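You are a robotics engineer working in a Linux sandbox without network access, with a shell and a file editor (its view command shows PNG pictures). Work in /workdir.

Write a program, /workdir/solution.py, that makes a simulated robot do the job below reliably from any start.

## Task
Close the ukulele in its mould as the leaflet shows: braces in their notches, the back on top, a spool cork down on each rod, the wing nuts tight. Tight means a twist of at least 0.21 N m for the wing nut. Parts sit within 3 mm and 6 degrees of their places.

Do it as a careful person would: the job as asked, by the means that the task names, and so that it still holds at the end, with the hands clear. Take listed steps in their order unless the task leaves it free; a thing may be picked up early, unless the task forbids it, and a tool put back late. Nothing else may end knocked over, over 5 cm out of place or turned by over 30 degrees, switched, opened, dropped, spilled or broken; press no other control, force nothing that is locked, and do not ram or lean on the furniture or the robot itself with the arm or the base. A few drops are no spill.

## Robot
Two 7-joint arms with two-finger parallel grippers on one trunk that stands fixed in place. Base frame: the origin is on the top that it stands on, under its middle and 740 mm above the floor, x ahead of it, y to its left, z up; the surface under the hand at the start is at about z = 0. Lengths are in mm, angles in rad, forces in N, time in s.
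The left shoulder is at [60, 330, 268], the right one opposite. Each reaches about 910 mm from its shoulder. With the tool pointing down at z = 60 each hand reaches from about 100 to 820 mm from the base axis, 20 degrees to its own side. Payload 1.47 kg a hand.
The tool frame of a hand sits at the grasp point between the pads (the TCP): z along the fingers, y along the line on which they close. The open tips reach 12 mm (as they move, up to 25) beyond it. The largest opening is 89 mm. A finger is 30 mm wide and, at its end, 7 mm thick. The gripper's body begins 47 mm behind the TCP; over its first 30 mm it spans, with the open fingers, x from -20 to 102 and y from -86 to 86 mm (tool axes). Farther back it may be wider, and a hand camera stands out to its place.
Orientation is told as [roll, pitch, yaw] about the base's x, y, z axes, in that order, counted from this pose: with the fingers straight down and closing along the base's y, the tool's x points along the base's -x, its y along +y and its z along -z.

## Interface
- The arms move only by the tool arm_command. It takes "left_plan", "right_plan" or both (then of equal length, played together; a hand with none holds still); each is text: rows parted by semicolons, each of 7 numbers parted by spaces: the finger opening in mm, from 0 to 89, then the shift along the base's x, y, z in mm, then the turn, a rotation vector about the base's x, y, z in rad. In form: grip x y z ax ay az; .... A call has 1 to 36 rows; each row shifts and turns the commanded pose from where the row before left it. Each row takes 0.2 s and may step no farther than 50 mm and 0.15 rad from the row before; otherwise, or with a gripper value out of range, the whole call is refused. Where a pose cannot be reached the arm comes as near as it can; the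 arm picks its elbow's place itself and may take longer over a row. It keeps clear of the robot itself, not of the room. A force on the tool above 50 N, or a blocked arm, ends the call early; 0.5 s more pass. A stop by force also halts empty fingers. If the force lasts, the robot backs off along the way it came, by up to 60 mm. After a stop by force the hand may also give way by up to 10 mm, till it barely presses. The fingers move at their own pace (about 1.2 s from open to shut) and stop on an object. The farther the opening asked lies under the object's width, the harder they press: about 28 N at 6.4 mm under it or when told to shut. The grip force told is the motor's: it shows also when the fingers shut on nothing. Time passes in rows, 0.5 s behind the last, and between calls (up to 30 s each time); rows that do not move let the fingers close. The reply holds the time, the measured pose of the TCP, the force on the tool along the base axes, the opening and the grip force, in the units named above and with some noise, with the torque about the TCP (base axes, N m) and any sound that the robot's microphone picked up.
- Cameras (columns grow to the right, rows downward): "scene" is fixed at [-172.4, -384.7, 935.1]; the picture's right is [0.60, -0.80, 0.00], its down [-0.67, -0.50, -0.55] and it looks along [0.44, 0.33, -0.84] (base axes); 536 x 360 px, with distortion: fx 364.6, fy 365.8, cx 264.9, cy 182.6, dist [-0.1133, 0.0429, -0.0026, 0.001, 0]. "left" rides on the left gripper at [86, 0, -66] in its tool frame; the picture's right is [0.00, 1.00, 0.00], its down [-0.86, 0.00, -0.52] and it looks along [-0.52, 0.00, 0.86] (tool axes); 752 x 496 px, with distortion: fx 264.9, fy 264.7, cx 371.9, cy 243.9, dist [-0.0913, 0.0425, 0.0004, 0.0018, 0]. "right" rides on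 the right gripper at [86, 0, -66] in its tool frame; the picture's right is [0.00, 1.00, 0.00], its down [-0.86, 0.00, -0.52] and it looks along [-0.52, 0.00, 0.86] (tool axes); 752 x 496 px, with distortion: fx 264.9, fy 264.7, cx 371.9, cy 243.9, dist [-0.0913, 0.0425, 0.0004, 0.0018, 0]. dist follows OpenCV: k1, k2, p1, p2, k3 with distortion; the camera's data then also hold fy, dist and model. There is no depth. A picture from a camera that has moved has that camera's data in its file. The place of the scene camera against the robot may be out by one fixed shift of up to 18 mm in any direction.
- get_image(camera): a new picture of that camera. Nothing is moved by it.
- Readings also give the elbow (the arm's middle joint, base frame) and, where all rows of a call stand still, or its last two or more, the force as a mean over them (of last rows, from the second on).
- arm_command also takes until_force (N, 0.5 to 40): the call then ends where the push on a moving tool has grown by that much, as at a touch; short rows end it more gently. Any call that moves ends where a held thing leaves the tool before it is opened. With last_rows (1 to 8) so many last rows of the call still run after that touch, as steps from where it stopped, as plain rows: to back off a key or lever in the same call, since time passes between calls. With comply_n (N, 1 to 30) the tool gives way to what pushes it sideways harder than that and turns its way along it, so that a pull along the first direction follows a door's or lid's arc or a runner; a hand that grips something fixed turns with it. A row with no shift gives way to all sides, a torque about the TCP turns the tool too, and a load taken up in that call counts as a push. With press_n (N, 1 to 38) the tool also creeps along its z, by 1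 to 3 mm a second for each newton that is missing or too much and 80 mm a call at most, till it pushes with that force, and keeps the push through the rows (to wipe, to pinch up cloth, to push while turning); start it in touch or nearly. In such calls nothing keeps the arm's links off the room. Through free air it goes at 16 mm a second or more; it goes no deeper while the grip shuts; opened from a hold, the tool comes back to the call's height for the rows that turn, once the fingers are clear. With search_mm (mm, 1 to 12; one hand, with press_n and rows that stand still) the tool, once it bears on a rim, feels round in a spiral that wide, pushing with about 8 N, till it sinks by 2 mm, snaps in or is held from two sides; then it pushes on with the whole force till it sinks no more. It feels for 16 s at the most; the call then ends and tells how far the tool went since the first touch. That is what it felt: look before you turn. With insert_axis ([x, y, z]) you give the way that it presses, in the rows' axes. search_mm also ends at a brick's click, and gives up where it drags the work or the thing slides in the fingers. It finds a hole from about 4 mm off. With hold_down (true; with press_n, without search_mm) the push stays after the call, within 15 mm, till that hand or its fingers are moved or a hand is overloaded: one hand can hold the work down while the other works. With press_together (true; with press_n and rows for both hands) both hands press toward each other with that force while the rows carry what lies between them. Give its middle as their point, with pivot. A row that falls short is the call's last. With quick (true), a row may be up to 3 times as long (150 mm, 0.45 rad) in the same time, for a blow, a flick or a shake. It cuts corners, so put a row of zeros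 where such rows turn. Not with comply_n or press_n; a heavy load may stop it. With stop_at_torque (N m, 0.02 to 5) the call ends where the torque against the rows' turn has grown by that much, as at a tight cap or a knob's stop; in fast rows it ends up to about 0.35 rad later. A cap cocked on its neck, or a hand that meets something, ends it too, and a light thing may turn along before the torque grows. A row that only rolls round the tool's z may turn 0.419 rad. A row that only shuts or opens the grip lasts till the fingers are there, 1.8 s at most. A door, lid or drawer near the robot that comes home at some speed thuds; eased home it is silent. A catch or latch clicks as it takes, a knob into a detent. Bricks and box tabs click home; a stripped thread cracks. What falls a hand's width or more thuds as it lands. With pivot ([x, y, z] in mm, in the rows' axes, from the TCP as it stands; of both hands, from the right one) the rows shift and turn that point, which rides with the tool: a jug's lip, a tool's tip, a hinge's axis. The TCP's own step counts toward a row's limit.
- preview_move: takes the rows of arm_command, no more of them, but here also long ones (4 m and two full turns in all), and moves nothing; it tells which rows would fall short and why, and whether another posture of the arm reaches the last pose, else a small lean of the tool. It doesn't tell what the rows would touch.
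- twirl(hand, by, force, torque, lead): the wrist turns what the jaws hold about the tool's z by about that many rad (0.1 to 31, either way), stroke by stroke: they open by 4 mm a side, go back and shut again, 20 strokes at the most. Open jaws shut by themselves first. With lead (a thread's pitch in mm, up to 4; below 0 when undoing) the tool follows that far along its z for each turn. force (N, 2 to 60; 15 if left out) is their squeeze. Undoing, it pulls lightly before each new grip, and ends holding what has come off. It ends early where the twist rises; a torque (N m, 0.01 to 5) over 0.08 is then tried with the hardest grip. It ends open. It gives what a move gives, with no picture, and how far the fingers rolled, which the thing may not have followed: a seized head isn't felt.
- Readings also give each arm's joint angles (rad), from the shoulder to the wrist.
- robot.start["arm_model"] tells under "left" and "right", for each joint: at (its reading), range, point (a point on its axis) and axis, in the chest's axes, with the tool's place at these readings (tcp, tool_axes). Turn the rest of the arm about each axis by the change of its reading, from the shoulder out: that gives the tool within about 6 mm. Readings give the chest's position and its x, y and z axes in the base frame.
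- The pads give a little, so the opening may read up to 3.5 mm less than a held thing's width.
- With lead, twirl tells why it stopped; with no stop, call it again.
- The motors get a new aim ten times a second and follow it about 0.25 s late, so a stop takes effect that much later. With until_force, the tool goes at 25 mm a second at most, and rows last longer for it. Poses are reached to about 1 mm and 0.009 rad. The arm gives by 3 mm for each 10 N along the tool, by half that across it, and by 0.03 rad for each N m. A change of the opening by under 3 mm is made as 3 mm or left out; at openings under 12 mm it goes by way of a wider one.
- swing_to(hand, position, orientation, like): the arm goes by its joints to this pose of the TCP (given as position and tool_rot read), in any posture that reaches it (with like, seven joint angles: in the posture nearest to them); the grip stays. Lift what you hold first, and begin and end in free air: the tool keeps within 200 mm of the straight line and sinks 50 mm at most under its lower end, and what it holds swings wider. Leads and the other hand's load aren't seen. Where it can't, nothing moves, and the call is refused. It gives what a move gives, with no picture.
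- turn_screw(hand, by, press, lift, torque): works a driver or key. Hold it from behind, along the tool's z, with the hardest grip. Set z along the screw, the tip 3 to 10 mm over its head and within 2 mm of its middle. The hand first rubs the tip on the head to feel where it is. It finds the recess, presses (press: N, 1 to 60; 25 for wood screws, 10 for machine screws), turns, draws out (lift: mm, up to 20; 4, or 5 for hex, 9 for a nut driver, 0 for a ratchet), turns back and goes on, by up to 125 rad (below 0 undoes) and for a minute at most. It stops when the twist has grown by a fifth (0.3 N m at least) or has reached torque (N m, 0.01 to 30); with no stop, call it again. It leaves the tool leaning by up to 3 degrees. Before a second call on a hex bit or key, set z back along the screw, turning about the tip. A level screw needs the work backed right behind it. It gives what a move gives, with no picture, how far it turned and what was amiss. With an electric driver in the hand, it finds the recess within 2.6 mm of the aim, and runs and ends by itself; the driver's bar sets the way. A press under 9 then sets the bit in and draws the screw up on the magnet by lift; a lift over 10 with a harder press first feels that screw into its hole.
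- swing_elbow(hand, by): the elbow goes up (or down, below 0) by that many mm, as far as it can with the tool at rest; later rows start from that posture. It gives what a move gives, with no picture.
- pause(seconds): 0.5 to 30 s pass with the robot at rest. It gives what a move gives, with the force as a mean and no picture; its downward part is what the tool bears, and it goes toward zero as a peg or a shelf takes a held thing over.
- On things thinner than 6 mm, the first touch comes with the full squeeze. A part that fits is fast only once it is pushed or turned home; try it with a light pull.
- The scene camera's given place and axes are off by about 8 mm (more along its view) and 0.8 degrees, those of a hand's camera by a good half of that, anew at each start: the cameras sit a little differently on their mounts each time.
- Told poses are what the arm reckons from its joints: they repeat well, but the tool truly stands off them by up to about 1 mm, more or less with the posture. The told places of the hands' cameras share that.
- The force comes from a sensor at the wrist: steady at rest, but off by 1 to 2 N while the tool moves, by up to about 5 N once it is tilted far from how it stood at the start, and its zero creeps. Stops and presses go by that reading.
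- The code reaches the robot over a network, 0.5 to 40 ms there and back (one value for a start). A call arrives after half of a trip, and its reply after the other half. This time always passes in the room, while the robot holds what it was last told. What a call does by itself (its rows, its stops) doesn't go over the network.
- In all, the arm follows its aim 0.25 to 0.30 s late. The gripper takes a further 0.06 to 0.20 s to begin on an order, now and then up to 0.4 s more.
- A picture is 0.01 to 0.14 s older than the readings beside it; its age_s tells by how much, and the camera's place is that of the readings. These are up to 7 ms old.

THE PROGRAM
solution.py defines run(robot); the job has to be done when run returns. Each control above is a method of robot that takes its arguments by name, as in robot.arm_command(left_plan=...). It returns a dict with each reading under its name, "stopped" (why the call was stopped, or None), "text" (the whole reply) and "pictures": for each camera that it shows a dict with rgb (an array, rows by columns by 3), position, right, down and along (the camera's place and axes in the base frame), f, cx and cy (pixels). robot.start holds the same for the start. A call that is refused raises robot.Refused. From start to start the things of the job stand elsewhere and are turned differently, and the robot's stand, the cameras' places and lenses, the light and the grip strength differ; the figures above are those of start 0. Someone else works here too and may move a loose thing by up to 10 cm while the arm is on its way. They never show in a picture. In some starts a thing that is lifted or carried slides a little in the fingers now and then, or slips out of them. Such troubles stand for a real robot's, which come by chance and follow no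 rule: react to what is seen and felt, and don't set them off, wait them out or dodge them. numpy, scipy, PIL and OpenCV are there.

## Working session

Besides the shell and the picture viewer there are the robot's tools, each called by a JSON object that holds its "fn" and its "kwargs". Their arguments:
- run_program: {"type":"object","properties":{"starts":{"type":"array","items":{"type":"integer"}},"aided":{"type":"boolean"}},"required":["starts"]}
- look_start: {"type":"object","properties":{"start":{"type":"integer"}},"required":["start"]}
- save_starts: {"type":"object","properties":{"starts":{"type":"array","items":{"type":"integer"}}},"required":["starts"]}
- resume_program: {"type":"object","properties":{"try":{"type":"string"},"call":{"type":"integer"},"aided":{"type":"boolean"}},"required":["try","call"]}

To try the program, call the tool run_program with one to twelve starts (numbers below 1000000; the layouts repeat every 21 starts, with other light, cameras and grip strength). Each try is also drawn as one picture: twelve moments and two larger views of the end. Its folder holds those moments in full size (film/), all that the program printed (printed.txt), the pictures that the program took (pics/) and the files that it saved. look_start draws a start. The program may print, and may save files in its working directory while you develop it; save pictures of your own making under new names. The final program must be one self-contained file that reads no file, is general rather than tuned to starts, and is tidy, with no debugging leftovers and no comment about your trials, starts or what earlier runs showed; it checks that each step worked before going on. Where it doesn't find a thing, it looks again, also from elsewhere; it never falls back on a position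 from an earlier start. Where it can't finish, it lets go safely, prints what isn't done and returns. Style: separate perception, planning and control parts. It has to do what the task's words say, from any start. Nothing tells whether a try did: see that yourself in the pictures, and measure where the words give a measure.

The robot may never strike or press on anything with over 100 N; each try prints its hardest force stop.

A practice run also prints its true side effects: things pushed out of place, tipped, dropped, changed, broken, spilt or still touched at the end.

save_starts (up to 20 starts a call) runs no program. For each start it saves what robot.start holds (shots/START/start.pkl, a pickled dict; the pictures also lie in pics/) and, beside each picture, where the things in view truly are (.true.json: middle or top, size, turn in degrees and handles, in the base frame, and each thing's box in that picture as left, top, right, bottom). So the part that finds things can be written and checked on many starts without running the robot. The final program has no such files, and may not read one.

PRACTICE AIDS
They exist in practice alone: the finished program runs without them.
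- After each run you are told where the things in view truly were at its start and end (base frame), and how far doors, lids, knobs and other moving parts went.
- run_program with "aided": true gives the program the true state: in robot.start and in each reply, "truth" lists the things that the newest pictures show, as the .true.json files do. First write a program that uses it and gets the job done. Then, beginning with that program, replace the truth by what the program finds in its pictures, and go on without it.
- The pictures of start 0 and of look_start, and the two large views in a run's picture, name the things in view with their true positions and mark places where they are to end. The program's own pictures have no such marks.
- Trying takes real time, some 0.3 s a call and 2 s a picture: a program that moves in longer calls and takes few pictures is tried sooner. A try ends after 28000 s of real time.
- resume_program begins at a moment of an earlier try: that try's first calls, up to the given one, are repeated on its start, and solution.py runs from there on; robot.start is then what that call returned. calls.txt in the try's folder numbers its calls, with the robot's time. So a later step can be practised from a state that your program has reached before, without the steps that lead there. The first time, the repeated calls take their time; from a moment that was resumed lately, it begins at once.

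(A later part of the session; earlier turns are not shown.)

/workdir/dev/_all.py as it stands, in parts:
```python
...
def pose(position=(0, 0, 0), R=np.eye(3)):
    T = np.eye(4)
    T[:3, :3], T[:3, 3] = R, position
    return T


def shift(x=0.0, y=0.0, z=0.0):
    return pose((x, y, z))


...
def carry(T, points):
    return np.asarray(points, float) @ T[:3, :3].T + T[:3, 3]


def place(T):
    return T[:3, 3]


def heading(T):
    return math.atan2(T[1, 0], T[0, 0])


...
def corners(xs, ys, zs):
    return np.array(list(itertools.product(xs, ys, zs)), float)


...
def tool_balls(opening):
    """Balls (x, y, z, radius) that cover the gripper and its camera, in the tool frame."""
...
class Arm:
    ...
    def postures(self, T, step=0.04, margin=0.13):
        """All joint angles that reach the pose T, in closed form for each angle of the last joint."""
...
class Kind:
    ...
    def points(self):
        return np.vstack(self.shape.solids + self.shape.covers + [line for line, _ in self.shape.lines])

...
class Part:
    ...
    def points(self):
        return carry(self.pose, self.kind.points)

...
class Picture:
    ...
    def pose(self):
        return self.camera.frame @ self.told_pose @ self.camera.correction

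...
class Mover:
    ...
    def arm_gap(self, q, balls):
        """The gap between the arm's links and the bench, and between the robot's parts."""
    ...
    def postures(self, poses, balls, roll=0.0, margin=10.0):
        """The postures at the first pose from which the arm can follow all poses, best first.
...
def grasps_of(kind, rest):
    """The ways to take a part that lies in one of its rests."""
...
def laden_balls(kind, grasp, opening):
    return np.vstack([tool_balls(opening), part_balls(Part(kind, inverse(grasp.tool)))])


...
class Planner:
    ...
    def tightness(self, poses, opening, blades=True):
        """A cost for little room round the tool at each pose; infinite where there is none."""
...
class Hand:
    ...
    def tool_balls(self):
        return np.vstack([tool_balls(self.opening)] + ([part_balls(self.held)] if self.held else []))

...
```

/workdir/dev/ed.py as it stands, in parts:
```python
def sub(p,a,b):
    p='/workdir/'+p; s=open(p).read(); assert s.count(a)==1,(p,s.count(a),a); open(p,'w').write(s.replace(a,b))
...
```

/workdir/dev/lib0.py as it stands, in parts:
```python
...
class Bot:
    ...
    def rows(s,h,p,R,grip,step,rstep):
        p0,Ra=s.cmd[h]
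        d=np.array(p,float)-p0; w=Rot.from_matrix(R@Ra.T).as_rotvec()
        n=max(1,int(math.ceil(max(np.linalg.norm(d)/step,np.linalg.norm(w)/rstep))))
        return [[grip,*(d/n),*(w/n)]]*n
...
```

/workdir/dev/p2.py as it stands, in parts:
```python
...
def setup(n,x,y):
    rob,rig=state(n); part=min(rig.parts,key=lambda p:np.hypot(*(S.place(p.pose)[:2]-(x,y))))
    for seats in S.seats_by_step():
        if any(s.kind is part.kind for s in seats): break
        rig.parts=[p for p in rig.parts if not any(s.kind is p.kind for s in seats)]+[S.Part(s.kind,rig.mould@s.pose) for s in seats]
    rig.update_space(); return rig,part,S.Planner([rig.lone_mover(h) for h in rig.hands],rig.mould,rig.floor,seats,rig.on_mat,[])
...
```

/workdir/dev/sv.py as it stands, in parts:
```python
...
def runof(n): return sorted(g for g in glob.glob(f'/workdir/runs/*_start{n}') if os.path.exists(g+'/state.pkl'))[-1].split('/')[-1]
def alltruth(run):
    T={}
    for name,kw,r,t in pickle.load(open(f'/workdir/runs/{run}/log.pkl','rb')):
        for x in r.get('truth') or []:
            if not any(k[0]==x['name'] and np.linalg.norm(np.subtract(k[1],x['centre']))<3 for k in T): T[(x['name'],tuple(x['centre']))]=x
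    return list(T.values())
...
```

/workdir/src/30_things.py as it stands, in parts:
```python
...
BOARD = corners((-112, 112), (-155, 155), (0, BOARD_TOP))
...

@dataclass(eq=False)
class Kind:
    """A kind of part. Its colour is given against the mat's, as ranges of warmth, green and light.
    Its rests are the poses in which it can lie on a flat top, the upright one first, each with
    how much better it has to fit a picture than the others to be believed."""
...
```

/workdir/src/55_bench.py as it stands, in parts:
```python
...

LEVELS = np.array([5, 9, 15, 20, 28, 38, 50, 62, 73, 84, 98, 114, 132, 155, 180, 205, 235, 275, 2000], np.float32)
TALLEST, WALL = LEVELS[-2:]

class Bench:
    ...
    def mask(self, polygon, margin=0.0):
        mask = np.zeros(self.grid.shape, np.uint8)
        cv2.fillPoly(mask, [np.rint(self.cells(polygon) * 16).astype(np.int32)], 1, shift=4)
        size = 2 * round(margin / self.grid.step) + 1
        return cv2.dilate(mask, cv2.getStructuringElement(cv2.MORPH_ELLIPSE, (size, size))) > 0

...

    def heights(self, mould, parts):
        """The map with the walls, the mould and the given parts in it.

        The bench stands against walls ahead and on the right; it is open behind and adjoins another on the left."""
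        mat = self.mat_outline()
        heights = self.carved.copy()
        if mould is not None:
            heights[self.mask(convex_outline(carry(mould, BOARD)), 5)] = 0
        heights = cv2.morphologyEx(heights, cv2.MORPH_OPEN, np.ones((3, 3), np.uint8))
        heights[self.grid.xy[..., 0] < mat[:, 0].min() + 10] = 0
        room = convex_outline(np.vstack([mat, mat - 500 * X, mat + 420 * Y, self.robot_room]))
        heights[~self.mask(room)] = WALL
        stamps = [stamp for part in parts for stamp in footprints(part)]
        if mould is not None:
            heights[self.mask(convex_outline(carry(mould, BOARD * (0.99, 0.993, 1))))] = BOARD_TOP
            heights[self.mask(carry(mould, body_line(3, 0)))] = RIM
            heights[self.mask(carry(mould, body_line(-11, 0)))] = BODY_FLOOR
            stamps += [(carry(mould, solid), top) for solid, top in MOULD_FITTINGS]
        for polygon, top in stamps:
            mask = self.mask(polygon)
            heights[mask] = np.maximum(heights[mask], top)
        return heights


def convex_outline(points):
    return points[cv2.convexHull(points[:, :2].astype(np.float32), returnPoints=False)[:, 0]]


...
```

```bash
cd /workdir && for f in dev/mk.sh dev/rec.py dev/am2.py dev/x3.py dev/ed.py dev/load.py dev/sv.py dev/fake2.py dev/p1.py dev/p2.py dev/hm.py dev/mont.py; do echo "### $f"; cat $f; done; ls runs | tail -40; ls runs/013_start39
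```

```text
### dev/mk.sh
#!/bin/sh
# usage: mk.sh [extra.py]
cat src/*.py $1 dev/am2.py dev/rec.py > solution.py; python3 -m py_compile solution.py
### dev/rec.py
# ---- development recorder (not part of the final program) ----
import pickle as _pk, time as _tm, traceback as _tb
class _Rec:
    def __init__(s, robot):
        s._r = robot; s.Refused = robot.Refused; s.start = dict(robot.start); s.log = []
        if 'arm_model' not in s.start: s.start.update(_pk.loads(_AM))
        s.log.append(('start', {}, s._slim(s.start), _tm.time()))
    def _slim(s, r):
        r = dict(r)
        if r.get('pictures'): r['pictures'] = {k: {**{a: b for a, b in v.items() if a != 'rgb'}, 'sum': int(v['rgb'].sum())} for k, v in r['pictures'].items()}
        return r
    def __getattr__(s, name):
        def call(**kw):
            try: r = getattr(s._r, name)(**kw)
            except s.Refused as e:
                s.log.append((name, kw, {'refused': str(e)}, _tm.time())); raise
            s.log.append((name, kw, s._slim(r), _tm.time())); return r
        return call
    def note(s, **kw): s.log.append(('note', kw, {}, _tm.time()))
_run = run
def run(robot):
    rec = _Rec(robot)
    try: _run(rec)
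    except Exception: print(_tb.format_exc())
    finally: _pk.dump(rec.log, open('log.pkl', 'wb')); print('real s', round(_tm.time() - rec.log[0][3]), 'cpu', round(_tm.process_time()))
### dev/am2.py
_AM=b'\x80\x04\x95\xbc\x06\x00\x00\x00\x00\x00\x00}\x94\x8c\tarm_model\x94}\x94(\x8c\x04left\x94}\x94(\x8c\x02at\x94]\x94(G?\xe4\xfd\r\x06x\xc0\x05G\xbf\xd22"\x91\xfb?\xa7G\xbf\x97\xf3\x8cT6\xb8\xfaG@\x01\x0f<\xb3\xe5u:G\xbf{(\x0f\x12\xc2zcG?\xf4\xb4.\xdb\xb5\x9d\xdcG\xc0\x04\x0c\x88\xa4~\xcf\xeae\x8c\x05range\x94]\x94(]\x94(G\xc0\x08oD\x91)\x88\x90G@\x08oD\x91)\x88\x90e]\x94(G\xc0\x002V\xff\xc1\x15\xdfG@\x00y\xd5\xe4\xa3\x83\'e]\x94(G\xc0\x08oD\x91)\x88\x90G@\x08oD\x91)\x88\x90e]\x94(G\xbf\xaa\xce\xee\x0f<\xb3\xe5G@\tE\xbc\x01\xa3n/e]\x94(G\xc0\x08oD\x91)\x88\x90G@\x08oD\x91)\x88\x90e]\x94(G\xbf\xfa\x87i\xec,\xe4eG@\x08\xda\x80If{_e]\x94(G\xc0\x08oD\x91)\x88\x90G@\x08oD\x91)\x88\x90ee\x8c\x05point\x94]\x94(]\x94(G@N\x00\x00\x00\x00\x00\x00G@t\xa0\x00\x00\x00\x00\x00G\x00\x00\x00\x00\x00\x00\x00\x00e]\x94(G@N\x00\x00\x00\x00\x00\x00G@t\xa0\x00\x00\x00\x00\x00G\x00\x00\x00\x00\x00\x00\x00\x00e]\x94(G\xc0\x14ffffffG@w\xc1\x99\x99\x99\x99\x9aG@q\x94\xcc\xcc\xcc\xcc\xcde]\x94(G@A\xc0\x00\x00\x00\x00\x00G@u\xe6fffffG@r\x80\x00\x00\x00\x00\x00e]\x94(G@s\xe1\x99\x99\x99\x99\x9aG@a\xd6fffffG@qK33333e]\x94(G@s\xe1\x99\x99\x99\x99\x9aG@a\xd6fffffG@qK33333e]\x94(G@w\xb333333G@Xl\xcc\xcc\xcc\xcc\xcdG@fvfffffee\x8c\x04axis\x94]\x94(]\x94(G\x00\x00\x00\x00\x00\x00\x00\x00G\x00\x00\x00\x00\x00\x00\x00\x00G\xbf\xf0\x00\x00\x00\x00\x00\x00e]\x94(G?\xe3\x84M\x01:\x92\xa3G?\xe9\\(\xf5\xc2\x8f\\G\x00\x00\x00\x00\x00\x00\x00\x00e]\x94(G?\xcctS\x8e\xf3MjG\xbf\xc5\xe6\x9a\xd4,<\x9fG\xbf\xee\xb6\xae}Vl\xf4e]\x94(G?\xe2\xf0\xd8D\xd0\x13\xa9G?\xe9\xca\xc0\x83\x12n\x98G\xbf{\x08\x9a\x02u%Fe]\x94(G\xbf\xe8\xc5m\\\xfa\xac\xdaG?\xe2C,\xa5zxlG?\xd1\x87\x93\xdd\x97\xf6+e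]\x94(G?\xe2\xfd!\xff.H\xe9G?\xe9\xc1\xbd\xa5\x11\x9c\xe0G\xbf*6\xe2\xeb\x1cC-e]\x94(G?C\xa9*0U2aG\xbf*6\xe2\xeb\x1cC-G?\xf0\x00\x00\x00\x00\x00\x00ee\x8c\x06slides\x94]\x94(\x89\x89\x89\x89\x89\x89\x89e\x8c\x03tcp\x94]\x94(G@w\xb1\x99\x99\x99\x99\x9aG@Xl\xcc\xcc\xcc\xcc\xcdG@=\xe6fffffe\x8c\ttool_axes\x94]\x94(]\x94(G\xbf\xf0\x00\x00\x00\x00\x00\x00G\xbf*6\xe2\xeb\x1cC-G?C\xa9*0U2ae]\x94(G\xbf*6\xe2\xeb\x1cC-G?\xf0\x00\x00\x00\x00\x00\x00G?*6\xe2\xeb\x1cC-e]\x94(G\xbfC\xa9*0U2aG?*6\xe2\xeb\x1cC-G\xbf\xf0\x00\x00\x00\x00\x00\x00eeu\x8c\x05right\x94}\x94(h\x05]\x94(G?\xf6@9\xab\xf38qG\xbf\xe2\xa6\rEb\xe0\xa0G\xbf\xea\x05S&\x17\xc1\xbeG@\x01\x12\xd24\xeb\x9a\x17G\xbf\xda\x9b{\xf1\xe8\xe6\x08G?\xf7\x18\xd2^\xdd\x05)G\xc0\x03X\x05\xe5\xf3\x0e\x80eh\x07]\x94(]\x94(G\xc0\x08oD\x91)\x88\x90G@\x08oD\x91)\x88\x90e]\x94(G\xc0\x002V\xff\xc1\x15\xdfG@\x00y\xd5\xe4\xa3\x83\'e]\x94(G\xc0\x08oD\x91)\x88\x90G@\x08oD\x91)\x88\x90e]\x94(G\xbf\xaa\xce\xee\x0f<\xb3\xe5G@\tE\xbc\x01\xa3n/e]\x94(G\xc0\x08oD\x91)\x88\x90G@\x08oD\x91)\x88\x90e]\x94(G\xbf\xfa\x87i\xec,\xe4eG@\x08\xda\x80If{_e]\x94(G\xc0\x08oD\x91)\x88\x90G@\x08oD\x91)\x88\x90eeh\x10]\x94(]\x94(G@N\x00\x00\x00\x00\x00\x00G\xc0t\xa0\x00\x00\x00\x00\x00G\x00\x00\x00\x00\x00\x00\x00\x00e]\x94(G@N\x00\x00\x00\x00\x00\x00G\xc0t\xa0\x00\x00\x00\x00\x00G\x00\x00\x00\x00\x00\x00\x00\x00e]\x94(G@?\x19\x99\x99\x99\x99\x9aG\xc0~\x89\x99\x99\x99\x99\x9aG@n\x96fffffe]\x94(G@R\x80\x00\x00\x00\x00\x00G\xc0}\x1c\xcc\xcc\xcc\xcc\xcdG@p\x88\x00\x00\x00\x00\x00e]\x94(G@vC33333G\xc0p(\x00\x00\x00\x00\x00G@r;33333e]\x94(G@vC33333G\xc0p(\x00\x00\x00\x00\x00G@r;33333e]\x94(G@y\xd4\xcc\xcc\xcc\xcc\xcdG\xc0j\x06fffffG@hVfffffeeh\x19]\x94(]\x94(G\x00\x00\x00\x00\x00\x00\x00\x00G\x00\x00\x00\x00\x00\x00\x00\x00G?\xf0\x00\x00\x00\x00\x00\x00e]\x94(G\xbf\xef{J#9\xc0\xecG?\xc6\xec\xbf\xb1[W?G\x00\x00\x00\x00\x00\x00\x00\x00e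]\x94(G\xbf\xb97K\xc6\xa7\xef\x9eG\xbf\xe1S&\x17\xc1\xbd\xa5G?\xea\xb8Q\xeb\x85\x1e\xb8e]\x94(G\xbf\xe2(\xf5\xc2\x8f\\)G?\xe7\x08\x9a\x02u%FG?\xd9\x96R\xbd<6\x11e]\x94(G?\xe7\xcd5\xa8Xy>G?\xe5\x01:\x92\xa3\x05SG\xbf\xc0\'RT`\xaaee]\x94(G\xbf\xe5-w1\x8f\xc5\x05G?\xe7\xfd\x8a\xda\xb9\xf5ZG\xbfM}\xbfH\x7f\xcb\x92e]\x94(G?S\xa9*0U2aG\xbf*6\xe2\xeb\x1cC-G\xbf\xf0\x00\x00\x00\x00\x00\x00eeh"]\x94(\x89\x89\x89\x89\x89\x89\x89eh$]\x94(G@y\xd6fffffG\xc0j\t\x99\x99\x99\x99\x9aG@Fs33333eh&]\x94(]\x94(G\xbf\xf0\x00\x00\x00\x00\x00\x00G?:6\xe2\xeb\x1cC-G\xbfS\xa9*0U2ae]\x94(G?:6\xe2\xeb\x1cC-G?\xf0\x00\x00\x00\x00\x00\x00G\xbf*6\xe2\xeb\x1cC-e]\x94(G?S\xa9*0U2aG\xbf*6\xe2\xeb\x1cC-G\xbf\xf0\x00\x00\x00\x00\x00\x00eeuus.'
### dev/x3.py
def dump_state(rig,name='state.pkl'):
    _pk.dump(dict(mould=rig.mould,carved=rig.bench.carved,mat_views=rig.bench.mat_views,parts=[(p.kind.name,p.pose,p.rest,p.belief) for p in rig.parts],
      hands={h.name:(h.camera.mount,h.camera.correction,h.camera.mat_colour,h.camera.frame) for h in rig.hands},readings={k:v for k,v in rig.hands[0].readings.items() if k not in('pictures','truth')}),open(name,'wb'))
def run(robot):
    rig=Rig(robot); rig.explore(); dump_state(rig)
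    print(len(rig.parts),round(rig.hands[0].readings['time']),round(min(p.belief for p in rig.parts),2))
### dev/ed.py
def sub(p,a,b):
    p='/workdir/'+p; s=open(p).read(); assert s.count(a)==1,(p,s.count(a),a); open(p,'w').write(s.replace(a,b))
def between(p,a,b,new):
    p='/workdir/'+p; s=open(p).read(); i=s.index(a); j=s.index(b,i+1) if b else len(s); open(p,'w').write(s[:i]+new+s[j:])
### dev/load.py
import pickle,cv2,numpy as np,sys,glob,os,importlib.util,json
np.set_printoptions(precision=2,suppress=True,linewidth=170)
def module(files=None):
    src=''.join(open(f).read() for f in (files or sorted(glob.glob('/workdir/src/*.py'))))
    open('/workdir/dev/_all.py','w').write(src)
    spec=importlib.util.spec_from_file_location('sol','/workdir/dev/_all.py'); S=importlib.util.module_from_spec(spec); sys.modules['sol']=S; spec.loader.exec_module(S); return S
def load(run):
    """yields log entries with rgb restored"""
    d='/workdir/runs/'+run; L=pickle.load(open(d+'/log.pkl','rb'))
    files={}
    for f in glob.glob(d+'/pics/*.png'):
        im=cv2.imread(f)[...,::-1]; files[int(im.sum())]=f
    for name,kw,r,t in L:
        for c,p in (r.get('pictures') or {}).items():
            f=files.get(p['sum'])
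            if f: p['rgb']=cv2.imread(f)[...,::-1].copy(); p['file']=f
    return L
def shots(run):
    L=load(run); last={}; tag=None; out=[]
    for name,kw,r,t in L:
        if name=='note': tag=kw.get('tag'); continue
        last.update({k:v for k,v in r.items() if k not in('pictures','truth')})
        if name=='get_image': out.append(dict(cam=kw['camera'],data=r['pictures'][kw['camera']],tag=tag,last=dict(last),truth=r.get('truth')))
    return L[0][2],out
def truths(n):
    th={}
    for c in ('scene','left','right'):
        for x in json.load(open(f'/workdir/shots/{n}/pics/000_{c}.true.json'))['things']: th[(x['name'],tuple(x['centre']))]=x
    return list(th.values())
def pictures(S,run,cams=None):
    st,sh=shots(run); cams=cams or {h:S.Camera(S.inverse(S.tool_pose(st[h+'_position'],*st[h+'_tool_rot'][::-1]))@S.told_pose(st['pictures'][h])) for h in('left','right')}
    arms={h:S.Arm(st['arm_model'][h],S.pose((0,0,268)),h=='left') for h in cams}; out=[]
    for s in sh:
        if s['cam']=='scene': continue
        b=[S.CAMERA_POST]
        for h in arms:
            m,T=arms[h].balls(np.array(s['last'][h+'_joint angles'])); B=np.c_[m,S.ARM_BALLS[:,4]]
            if h==s['cam']: b.append(B[arms[h].ball_links<5])
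            else: t=S.tool_balls(s['last'][h+'_opening']); b+=[B,np.c_[S.carry(T,t[:,:3]),t[:,3]]]
        p=S.Picture(s['data'],cams[s['cam']],s['last'][s['cam']+'_opening'],np.vstack(b)); p.s=s; out.append(p)
    return cams,out
def overlay(S,p,items,sc=2):
    im=p.s['data']['rgb'][...,::-1].copy(); im[p.clear==0]//=2; im=cv2.resize(im,None,fx=sc,fy=sc,interpolation=cv2.INTER_CUBIC)
    for shape,T in items:
        pts,px,out,ti=S.edge_points(shape,p,S.inverse(p.pose)@T)
        if not len(pts): continue
        off,st=S.edge_offsets(p,px,out,ti,2)
        for a,o,s in zip(px,off,st): cv2.circle(im,tuple(np.rint((a+.5)*sc-.5).astype(int).tolist()),1 if sc>3 else 0,(0,255,0) if abs(o)<1.1 and s>.054 else (255,0,255),-1)
    return im
### dev/sv.py
"""survey replay: replay(run) -> rig with state, pictures"""
import sys,time; sys.path.insert(0,'dev')
from load import *
S=module()
KINDS={k.name:k for k in S.BRACES+[S.BACK,S.SPOOL,S.NUT,S.BRACE_REST]}
def runof(n): return sorted(g for g in glob.glob(f'/workdir/runs/*_start{n}') if os.path.exists(g+'/state.pkl'))[-1].split('/')[-1]
def alltruth(run):
    T={}
    for name,kw,r,t in pickle.load(open(f'/workdir/runs/{run}/log.pkl','rb')):
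        for x in r.get('truth') or []:
            if not any(k[0]==x['name'] and np.linalg.norm(np.subtract(k[1],x['centre']))<3 for k in T): T[(x['name'],tuple(x['centre']))]=x
    return list(T.values())
def prep(run):
    st=pickle.load(open(f'/workdir/runs/{run}/state.pkl','rb'))
    cams={h:S.Camera(*v[:3],v[3] if abs(v[3][0,3])<50 else S.shift(*S.place(st['mould'])-S.place(v[3]))) for h,v in st['hands'].items()}; cams,P=pictures(S,run,cams)
    return st,P
def crops(P,xyz,k=4,r=70,sc=4,items=()):
    Q=sorted((p for p in P if p.shows(p.project(np.array([xyz],float)))[0]),key=lambda p:np.linalg.norm(S.place(p.pose)-xyz))[:k]; out=[]
    for p in Q:
        u,v=(p.project(np.array([xyz],float))[0]*sc).astype(int); im=overlay(S,p,items,sc); im=cv2.copyMakeBorder(im,r*sc,r*sc,r*sc,r*sc,cv2.BORDER_CONSTANT); out.append(im[v:v+2*r*sc,u:u+2*r*sc])
    while len(out)<k: out.append(np.zeros((2*r*sc,2*r*sc,3),np.uint8))
    return np.hstack(out)
### dev/fake2.py
"""kinematic fake: pictures are stubbed; uses a rough true map"""
import sys,time; sys.path.insert(0,'dev')
from load import *
S=module()
MY={0:90,1:40,2:40,3:90,4:140,5:340,6:40,7:40,8:40,9:90,10:140,11:40,12:340,13:40,14:490,15:-10,16:140,17:540,18:90,19:140,20:40}
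class F:
    class Refused(Exception): pass
    def __init__(s,n):
        s.start=pickle.load(open(f'shots/{n}/start.pkl','rb')); s.st={k:v for k,v in s.start.items() if k!='pictures'}; s.n=0; s.sw=0
    def swing_to(s,hand,position,orientation,like): s.sw+=1; s.st[hand+'_joint angles']=like; s.st[hand+'_position']=position; s.st[hand+'_tool_rot']=orientation; return dict(s.st)
if __name__=='__main__':
  for n in map(int,sys.argv[1:]):
    f=F(n); rig=S.Rig(f); mx=308 if n in(0,15) else 358; t=time.time()
    rig.look=lambda h:(h.name,S.carry(h.pose,(86,0,-66)).round(),np.degrees(h.reading('tool_rot')).round(),h.joints.round(1))
    print(rig.view([rig.hands[0]],(300,-130,0),(300,-130,450),0)); print(rig.view([rig.hands[1]],(300,150,0),(300,150,450),0))
    rig.mould=S.shift(mx,MY[n]); rig.bench.mat_views[rig.bench.mask(S.corners((-40,mx+392),(MY[n]-1150,MY[n]+360),(0,))[[0,1,3,2]])]=1; rig.update_space()
    for tg,eye,yaw in S.survey_plan(rig.mould,0): print(eye,round(yaw,1),rig.view(rig.hands[::1 if tg[1]<40 else -1],tg,eye,yaw),f.sw)
    print(time.time()-t)
### dev/p1.py
"""offline planning on the survey maps"""
import sys; sys.path.insert(0,'dev')
from sv import *
from fake2 import F
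def state(n):
    st=pickle.load(open(f'runs/{runof(n)}/state.pkl','rb')); rob=F(n%21); rig=S.Rig(rob)
    rig.mould,rig.bench.carved,rig.bench.mat_views=st['mould'],st['carved'],st['mat_views']
    rig.parts=[S.Part(KINDS[k],T,r) for k,T,r,b in st['parts']]
    for p in rig.parts: rig.bench.take_out(p,[])
    rig.update_space(); return rob,rig
def hn(r): return 'LR'[int(r.arm.points[0,1]<0)]
def describe(m):
    g=m.grasp; T=m.reach.pose; pit=np.degrees(np.arcsin(T[2,0])); d=m.delivery
    return '%s %s r%d %s cost %.1f (%.1f,%.1f) pitch %.0f op %.0f hov %d/%d q5 %.1f/%.1f -> %s'%(m.part.kind.name,S.place(m.part.pose)[:2].round(),m.part.rest,hn(m.reach),m.cost,m.reach.cost,d.reach.cost,pit,g.opening,m.reach.approach[2],d.reach.approach[2],m.reach.joints[4],d.reach.joints[4],'seat' if d.seat else 'PASS '+describe(d.passed) if d.passed else ('up ' if g.use=='stand' else 'cramped ' if g.cramped else 'RELAY ')+str(S.place(d.laid.pose)[:2].round()))
if __name__=='__main__':
  lim=float(sys.argv[1])
  for n in map(int,sys.argv[2:]):
    rob,rig=state(n); t=time.time(); fixed=[]; count=0; relays=0
    for seats in S.seats_by_step():
        while any(s.part is None for s in seats):
            op=[s for s in seats if s.part is None]; parts=[p for p in rig.parts if p not in fixed and any(s.kind is p.kind for s in op)]
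            t1=time.time(); PL=S.Planner([rig.lone_mover(h) for h in rig.hands],rig.mould,rig.floor,op,rig.on_mat,[]); m=PL.best_move(parts); count+=1
            if m is None or count>40:
                print(n,'NO MOVE',[(p.kind.name,S.place(p.pose)[:2].round(),p.rest) for p in parts],round(time.time()-t1))
                for p in parts: rig.parts.remove(p)
                rig.update_space(); break
            d=m.delivery; relays+=bool(d.laid and m.grasp.use!='stand')
            if max(m.reach.cost,d.reach.cost)>lim or d.passed or m.grasp.cramped or time.time()-t1>12: print(n,describe(m),'t %.0f'%(time.time()-t1))
            h=[h for h in rig.hands if h.arm is m.reach.arm][0]; part=m.part
            try:
                h.readings[h.name+'_opening']=m.grasp.opening; rig.go(h,m.reach.joints,m.reach.approach); rig.parts.remove(m.part); rig.update_space()
                h.held=S.Part(m.part.kind,S.inverse(m.grasp.tool)); h.readings[h.name+'_opening']=m.grasp.width; rig.go(h,d.reach.joints,d.reach.approach)
                if d.passed:
                    m=d.passed; d=m.delivery; o=rig.other(h); o.readings[o.name+'_opening']=30
                    if not rig.swing(o,m.reach.joints): print('no way to take')
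                    h.held=None; h=o; rig.go(h,d.reach.joints,d.reach.approach)
            except S.Trouble as e: print(n,'TROUBLE',e,'held' if h.held else 'empty',describe(m))
            h.held=None
            if part in rig.parts: rig.parts.remove(part)
            if d.seat: d.seat.part=S.Part(m.part.kind,rig.mould@d.seat.pose); fixed.append(d.seat.part); rig.parts.append(d.seat.part)
            else: rig.parts.append(d.laid)
            rig.update_space()
    print(n,'moves',count,'relays',relays,'swings',rob.sw,'time',round(time.time()-t),flush=True)
### dev/p2.py
"""why no move: p2.py N x y"""
import sys; sys.path.insert(0,'dev')
from p1 import *
def setup(n,x,y):
    rob,rig=state(n); part=min(rig.parts,key=lambda p:np.hypot(*(S.place(p.pose)[:2]-(x,y))))
    for seats in S.seats_by_step():
        if any(s.kind is part.kind for s in seats): break
        rig.parts=[p for p in rig.parts if not any(s.kind is p.kind for s in seats)]+[S.Part(s.kind,rig.mould@s.pose) for s in seats]
    rig.update_space(); return rig,part,S.Planner([rig.lone_mover(h) for h in rig.hands],rig.mould,rig.floor,seats,rig.on_mat,[])
if __name__=='__main__':
  a=list(map(int,sys.argv[1:]))
  for n,x,y in zip(a[::3],a[1::3],a[2::3]):
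    rig,part,PL=setup(n,x,y); rows=[]
    for g in S.grasps_of(part.kind,part.rest):
        for yaw in (np.radians(range(0,360,15)) if part.kind is S.SPOOL else [0]):
            T=part.pose@S.turn(S.Z,yaw)@g.tool; b=S.tool_balls(g.opening); gap=PL.movers[0].tool_gap
            rows.append((PL.tightness(T[None],g.opening)[0]+g.cost,gap(T,b[b[:,3]>6]),gap(T,b[b[:,3]<=6]),g,T))
    ok=[r for r in rows if np.isfinite(r[0])]; print(n,x,y,'options',len(rows),'free',len(ok))
    if not ok:
        for r in sorted(rows,key=lambda r:-min(r[1]-4,r[2]-.8))[:5]: print('  body %.1f tips %.1f pitch %.0f yaw %.0f op %d'%(r[1],r[2],np.degrees(np.arcsin(r[4][2,0])),np.degrees(np.arctan2(-r[4][1,0],-r[4][0,0])),r[3].opening))
    k=0
    for i,r in enumerate(sorted(ok,key=lambda r:r[0])):
        for m in PL.movers:
            R=PL.reach(m,r[4],S.laden_balls(part.kind,r[3],r[3].opening),r[0])
            if R and k<3: k+=1; print('  rank',i,hn(R),'cost %.1f pitch %.0f yaw %.0f'%(R.cost,np.degrees(np.arcsin(r[4][2,0])),np.degrees(np.arctan2(-r[4][1,0],-r[4][0,0]))),R.joints)
        if k>=3: break
### dev/hm.py
import sys; sys.path.insert(0,'dev')
from p1 import *
def render(rig,H=None):
    H=rig.bench.heights(rig.mould,rig.parts) if H is None else H
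    v=(np.sqrt(np.clip(H,0,300)/300)*255).astype(np.uint8); im=cv2.applyColorMap(v,cv2.COLORMAP_TURBO); im[H==0]=(255,255,255); im[H>1000]=0
    im=im[::-1,::-1]; im=cv2.resize(im,None,fx=2,fy=2,interpolation=cv2.INTER_NEAREST)
    g=rig.bench.grid
    def px(p): return (int((g.shape[1]-1-(p[1]-g.low[1])/g.step)*2),int((g.shape[0]-1-(p[0]-g.low[0])/g.step)*2))
    for x in range(0,900,200):
        for y in range(-800,1001,200): cv2.drawMarker(im,px((x,y)),(0,0,0),0,6); cv2.putText(im,f'{x},{y}',px((x,y)),0,.3,(0,0,0))
    return im
if __name__=='__main__':
    for n in map(int,sys.argv[1:]):
        rob,rig=state(n); cv2.imwrite(f'v/hm{n}.png',render(rig)[60:-100,100:-50])
### dev/mont.py
import sys,cv2,numpy as np
# usage: mont.py out cols scale file[:x0,y0,x1,y1][:r] ...
out,cols,sc=sys.argv[1],int(sys.argv[2]),float(sys.argv[3])
ims=[]
for a in sys.argv[4:]:
    p=a.split(':'); im=cv2.imread(p[0])
    for q in p[1:]:
        if q=='r': im=im[::-1,::-1]
        else:
            x0,y0,x1,y1=map(int,q.split(',')); im=im[y0:y1,x0:x1]
    ims.append(cv2.resize(im,None,fx=sc,fy=sc,interpolation=cv2.INTER_CUBIC if sc>1 else cv2.INTER_AREA))
H=max(i.shape[0] for i in ims);W=max(i.shape[1] for i in ims)
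rows=-(-len(ims)//cols)
M=np.zeros((rows*H,cols*W,3),np.uint8)
for k,i in enumerate(ims): M[k//cols*H:k//cols*H+i.shape[0],k%cols*W:k%cols*W+i.shape[1]]=i
cv2.imwrite(out,M)
010_start26
010_start27
010_start28
010_start29
010_start30
010_start31
010_start32
010_start33
011_start34
011_start35
011_start36
011_start37
011_start38
011_start39
011_start40
011_start41
011_start42
012_start22
012_start23
012_start24
012_start25
012_start26
012_start27
012_start28
012_start29
012_start30
012_start31
012_start32
012_start33
013_start29
013_start30
013_start34
013_start35
013_start36
013_start37
013_start38
013_start39
013_start40
013_start41
013_start42
calls.txt
film
film.png
log.pkl
pics
printed.txt
solution.py
state.pkl
```

```bash
cd /workdir && export OMP_NUM_THREADS=1 OPENBLAS_NUM_THREADS=1 && python3 dev/hm.py 39 41 && python3 - <<'E'
import sys; sys.path.insert(0,'dev')
from sv import *
for n in (39,41,35,23,30):
    T=alltruth(runof(n))
    print(n,[(x['name'],x['centre'],x['size'],x.get('yaw',x.get('turn'))) for x in T if 'leaf' in x['name'] or 'mould' in x['name'] or 'valve' in x['name']])
print(set(x['name'] for x in T)); print(T[0])
E
```

```text
39 [('ukulele leaflet', [617.0, 40.0, 133.0], [420.0, 193.0, 265.0], -90.0), ('rectifier valve', [418.0, -339.0, 57.0], [37.0, 37.0, 101.0], -90.0), ('power valve', [333.0, -339.0, 49.0], [32.0, 31.0, 85.0], -90.0), ('power valve', [248.0, -339.0, 49.0], [32.0, 31.0, 85.0], -90.0), ('amplifier leaflet', [617.0, -610.0, 133.0], [420.0, 193.0, 265.0], -90.0), ('small valve', [418.0, -393.0, 43.0], [21.0, 20.0, 59.0], -90.0), ('small valve', [248.0, -393.0, 43.0], [21.0, 20.0, 59.0], -90.0), ('care kit leaflet', [622.0, 680.0, 133.0], [420.0, 193.0, 265.0], -90.0)]
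41 [('rectifier valve', [418.0, -339.0, 57.0], [37.0, 37.0, 101.0], -90.0), ('power valve', [333.0, -339.0, 49.0], [32.0, 31.0, 85.0], -90.0), ('ukulele leaflet', [615.0, 57.0, 133.0], [420.0, 193.0, 265.0], -89.0), ('small valve', [418.0, -393.0, 43.0], [21.0, 20.0, 59.0], -90.0), ('amplifier leaflet', [617.0, -610.0, 133.0], [420.0, 193.0, 265.0], -90.0), ('power valve', [248.0, -339.0, 49.0], [32.0, 31.0, 85.0], -90.0), ('small valve', [248.0, -393.0, 43.0], [21.0, 20.0, 59.0], -90.0), ('care kit leaflet', [621.0, 680.0, 133.0], [420.0, 193.0, 265.0], -90.0)]
35 [('amplifier leaflet', [617.0, -160.0, 133.0], [420.0, 193.0, 265.0], -90.0), ('small valve', [418.0, 57.0, 43.0], [21.0, 20.0, 59.0], -90.0), ('rectifier valve', [418.0, 111.0, 57.0], [37.0, 37.0, 101.0], -90.0), ('small valve', [333.0, 57.0, 43.0], [21.0, 20.0, 59.0], -90.0), ('power valve', [333.0, 111.0, 49.0], [32.0, 31.0, 85.0], -90.0), ('power valve', [248.0, 111.0, 49.0], [32.0, 31.0, 85.0], -90.0), ('small valve', [248.0, 57.0, 43.0], [21.0, 20.0, 59.0], -90.0), ('ukulele leaflet', [617.0, 490.0, 133.0], [420.0, 193.0, 265.0], -90.0), ('care kit leaflet', [621.0, 1130.0, 133.0], [420.0, 193.0, 265.0], -90.0)]
23 [('ukulele leaflet', [617.0, 40.0, 133.0], [420.0, 193.0, 265.0], -90.0), ('power valve', [333.0, -339.0, 49.0], [32.0, 31.0, 85.0], -90.0), ('rectifier valve', [418.0, -339.0, 57.0], [37.0, 37.0, 101.0], -90.0), ('amplifier leaflet', [617.0, -610.0, 133.0], [420.0, 193.0, 265.0], -90.0), ('small valve', [418.0, -393.0, 43.0], [21.0, 20.0, 59.0], -90.0), ('power valve', [248.0, -339.0, 49.0], [32.0, 31.0, 85.0], -90.0), ('small valve', [248.0, -393.0, 43.0], [21.0, 20.0, 59.0], -90.0), ('care kit leaflet', [621.0, 680.0, 133.0], [420.0, 193.0, 265.0], -90.0)]
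30 [('power valve', [333.0, -339.0, 49.0], [32.0, 31.0, 85.0], -90.0), ('rectifier valve', [418.0, -339.0, 57.0], [37.0, 37.0, 101.0], -90.0), ('ukulele leaflet', [611.0, 70.0, 133.0], [420.0, 193.0, 265.0], -90.0), ('small valve', [418.0, -393.0, 43.0], [21.0, 20.0, 59.0], -90.0), ('small valve', [333.0, -393.0, 43.0], [21.0, 20.0, 59.0], -90.0), ('power valve', [248.0, -339.0, 49.0], [32.0, 31.0, 85.0], -90.0), ('small valve', [248.0, -393.0, 43.0], [21.0, 20.0, 59.0], -90.0), ('care kit leaflet', [621.0, 680.0, 133.0], [420.0, 193.0, 265.0], -90.0)]
{'clamp spool', 'brace rest', 'wing nut', 'long brace', 'fretboard oil bottle', 'ukulele back', 'middle brace', 'short brace', 'rectifier valve', 'care kit', 'small valve', 'wax pot', 'power valve', 'ukulele leaflet', 'care kit leaflet'}
{'name': 'middle brace', 'centre': [126.0, 130.0, 7.0], 'size': [7.0, 113.0, 13.0], 'yaw': 16.0, 'tilt': 0, 'foot_top_z': [0.0, 13.0]}
```

View /workdir/start0/pics/000_scene.png

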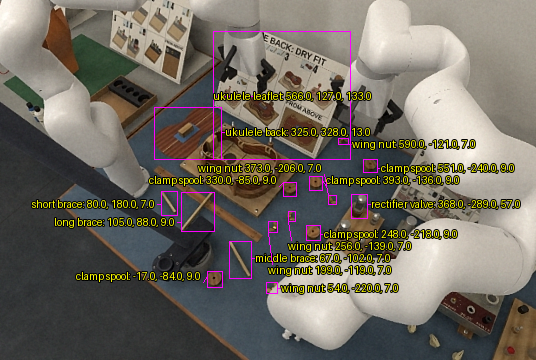

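```bash
cd /workdir && export OMP_NUM_THREADS=1 OPENBLAS_NUM_THREADS=1 && python3 - <<'E'
import sys; sys.path.insert(0,'dev')
from ed import *
sub('src/55_bench.py','''LEVELS = np.array([5, 9, 15, 20, 28, 38, 50, 62, 73, 84, 98, 114, 132, 155, 180, 205, 235, 275, 2000], np.float32)
''','''LEVELS = np.array([5, 9, 15, 20, 28, 38, 50, 62, 73, 84, 92, 98, 106, 114, 123, 132, 143, 155, 167, 180, 205, 235, 275,
                   2000], np.float32)
''')
sub('src/55_bench.py','''    def heights(self, mould, parts):
''','''    def lean_leaflet_back(self, heights, mould):
        """The leaflet behind the mould leans away from its foot, farther than sight lines to the mat can prove."""
        behind = self.mask(convex_outline(carry(mould, LEAFLET_GROUND)))
        rise = LEAFLET_SLOPE * self.grid.xy[..., 0]
        foot = np.where(behind, cv2.dilate(heights, np.ones((1, 7), np.uint8)) - rise, np.inf)
        heights[behind] = np.minimum(heights, np.minimum.accumulate(foot, 0) + rise)[behind]

    def heights(self, mould, parts):
''')
sub('src/55_bench.py','''        if mould is not None:
            heights[self.mask(convex_outline(carry(mould, BOARD * (0.99''','''        if mould is not None:
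            heights[self.mask(convex_outline(carry(mould, BOARD * (0.99''')
sub('src/55_bench.py','''        heights[self.grid.xy[..., 0] < mat''','''        if mould is not None:
            self.lean_leaflet_back(heights, mould)
        heights[self.grid.xy[..., 0] < mat''')
sub('src/30_things.py','''

@dataclass(eq=False)
class Kind:''','''LEAFLET_GROUND, LEAFLET_SLOPE = corners((112, 300), (-265, 265), (0,)), 1.9


@dataclass(eq=False)
class Kind:''')
E
python3 dev/p2.py 23 477 -40 26 480 262 27 494 112 35 491 488 37 487 51 39 472 -84 41 474 3 41 128 245 30 51 -201; python3 dev/hm.py 41 30
```

```text
23 477 -40 options 1186 free 4
  rank 0 R cost 6.2 pitch 9 yaw -6 [ 0.56  0.34 -0.    1.8   0.1   1.13 -2.52]
  rank 0 L cost 6.3 pitch 9 yaw -6 [ 0.64  0.49  0.03  1.57  0.07  1.22 -2.6 ]
  rank 1 R cost 6.5 pitch 9 yaw -6 [ 0.56  0.34 -0.    1.8   0.1   1.13 -2.52]
26 480 262 options 1186 free 2
  rank 0 L cost 7.4 pitch -0 yaw -13 [ 1.72  0.46 -1.63  2.24  0.55  1.    2.68]
  rank 1 L cost 7.7 pitch -0 yaw -13 [ 1.72  0.46 -1.63  2.24  0.55  1.    2.68]
27 494 112 options 1186 free 3
  rank 0 R cost 7.4 pitch 9 yaw -24 [ 0.71  0.65  0.05  1.32  0.12  1.23 -2.  ]
  rank 0 L cost 8.3 pitch 9 yaw -24 [-0.56  0.53  1.17  1.89 -0.49  1.23 -2.76]
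  rank 1 R cost 7.7 pitch 9 yaw -14 [ 0.73  0.68  0.04  1.27  0.11  1.27 -2.16]
35 491 488 options 1186 free 5
  rank 0 L cost 4.8 pitch 9 yaw -1 [-0.1   0.15 -0.24  2.05 -0.02  1.08  2.8 ]
  rank 1 L cost 5.1 pitch 9 yaw -1 [-0.1   0.15 -0.24  2.05 -0.02  1.08  2.8 ]
  rank 2 L cost 6.0 pitch -0 yaw -1 [-0.04  0.06 -0.32  2.2   0.02  0.89  2.76]
37 487 51 options 1186 free 13
  rank 0 R cost 4.2 pitch 9 yaw -9 [ 0.67  0.5   0.    1.55  0.12  1.2  -2.36]
  rank 0 L cost 4.3 pitch 9 yaw -9 [ 0.37  0.34  0.2   1.8  -0.01  1.15 -2.72]
  rank 1 R cost 4.7 pitch 0 yaw 1 [ 0.69  0.43  0.03  1.68 -0.01  1.03 -2.44]
39 472 -84 options 1186 free 8
  rank 0 R cost 2.4 pitch -0 yaw 2 [ 0.47  0.25  0.05  2.07 -0.02  0.82 -2.64]
  rank 0 L cost 2.6 pitch -0 yaw 2 [ 0.78  0.55 -0.03  1.62  0.02  0.97 -2.36]
  rank 1 R cost 2.8 pitch -0 yaw 2 [ 0.47  0.25  0.05  2.07 -0.02  0.82 -2.64]
41 474 3 options 1186 free 12
  rank 0 R cost 5.4 pitch -0 yaw -2 [ 0.59  0.33  0.06  1.83 -0.03  0.98 -2.44]
  rank 0 L cost 5.3 pitch -0 yaw -2 [ 0.62  0.33  0.02  1.83 -0.01  0.98 -2.52]
  rank 1 R cost 5.9 pitch 9 yaw 8 [ 0.49  0.42  0.16  1.67  0.01  1.18 -2.64]
41 128 245 options 448 free 114
30 51 -201 options 448 free 196
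```

```bash
cd /workdir && export OMP_NUM_THREADS=1 OPENBLAS_NUM_THREADS=1 && cat > dev/p3.py <<'E'
import sys; sys.path.insert(0,'dev')
from p2 import *
a=list(map(int,sys.argv[1:]))
for n,x,y in zip(a[::3],a[1::3],a[2::3]):
    rig,part,PL=setup(n,x,y); print(n,part.kind.name,S.place(part.pose),np.degrees(S.heading(part.pose)),part.rest); rows=[]
    for g in S.grasps_of(part.kind,part.rest):
        T=part.pose@g.tool; c=PL.tightness(T[None],g.opening)[0]
        if not np.isfinite(c): continue
        for m in PL.movers:
            b=S.laden_balls(part.kind,g,g.opening); res=[]
            for z in (0,45,90):
                q=m.arm.postures(S.shift(z=z)@T); res.append(m.arm_gap(q,b).max() if len(q) else -999)
                if z==0: b0=m.arm_gap(q,S.tool_balls(g.opening)).max() if len(q) else -999
            rows.append((min(res),res,b0,'LR'[int(m.arm.points[0,1]<0)],S.place(g.tool).round(),np.degrees(np.arcsin(T[2,0])).round(),np.degrees(np.arctan2(-T[1,0],-T[0,0])).round(),c))
    for r in sorted(rows,key=lambda r:-r[0])[:6]: print(np.array(r[1]),round(r[2],1),*r[3:])
E
python3 dev/p3.py 41 128 245 30 51 -201
```

```text
41 short brace [127.97 245.39   4.52] 115.97330345331794 0
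[ 0.47  6.18 10.41] 43.0 L [-31.   0.  27.] -9.0 115.0 0.0
[ 0.47  6.18 10.41] 43.0 L [-31.   0.  27.] -9.0 115.0 0.9708333333333332
[ 0.47  6.18 10.41] 42.4 L [-31.   0.  23.] -9.0 115.0 0.10667296215864397
[ 0.47  6.18 10.41] 42.4 L [-31.   0.  23.] -9.0 115.0 1.182560502711686
[ 0.46  6.13 10.39] 21.4 L [ 1.  0. 28.] -17.0 115.0 0.2604366922607959
[ 0.46  6.13 10.39] 21.7 L [ 1.  0. 28.] -17.0 115.0 1.2312700255941291
30 long brace [  50.92 -200.88    6.74] 69.55376429719736 0
[ 2.04  8.03 12.03] 17.6 L [73.  0. 24.] 45.0 71.0 1.0651252409693255
[ 2.04  8.03 12.03] 17.6 L [73.  0. 24.] 45.0 71.0 2.0359585743026587
[ 2.04  8.03 12.03] 17.7 L [73.  0. 28.] 45.0 71.0 1.0567987063977209
[ 2.04  8.03 12.03] 17.7 L [73.  0. 28.] 45.0 71.0 2.027632039731054
[ 2.04  8.03 12.03] 22.5 L [55.  0. 24.] 45.0 71.0 0.6773322061876731
[ 2.04  8.03 12.03] 22.5 L [55.  0. 24.] 45.0 71.0 1.6481655395210062
```

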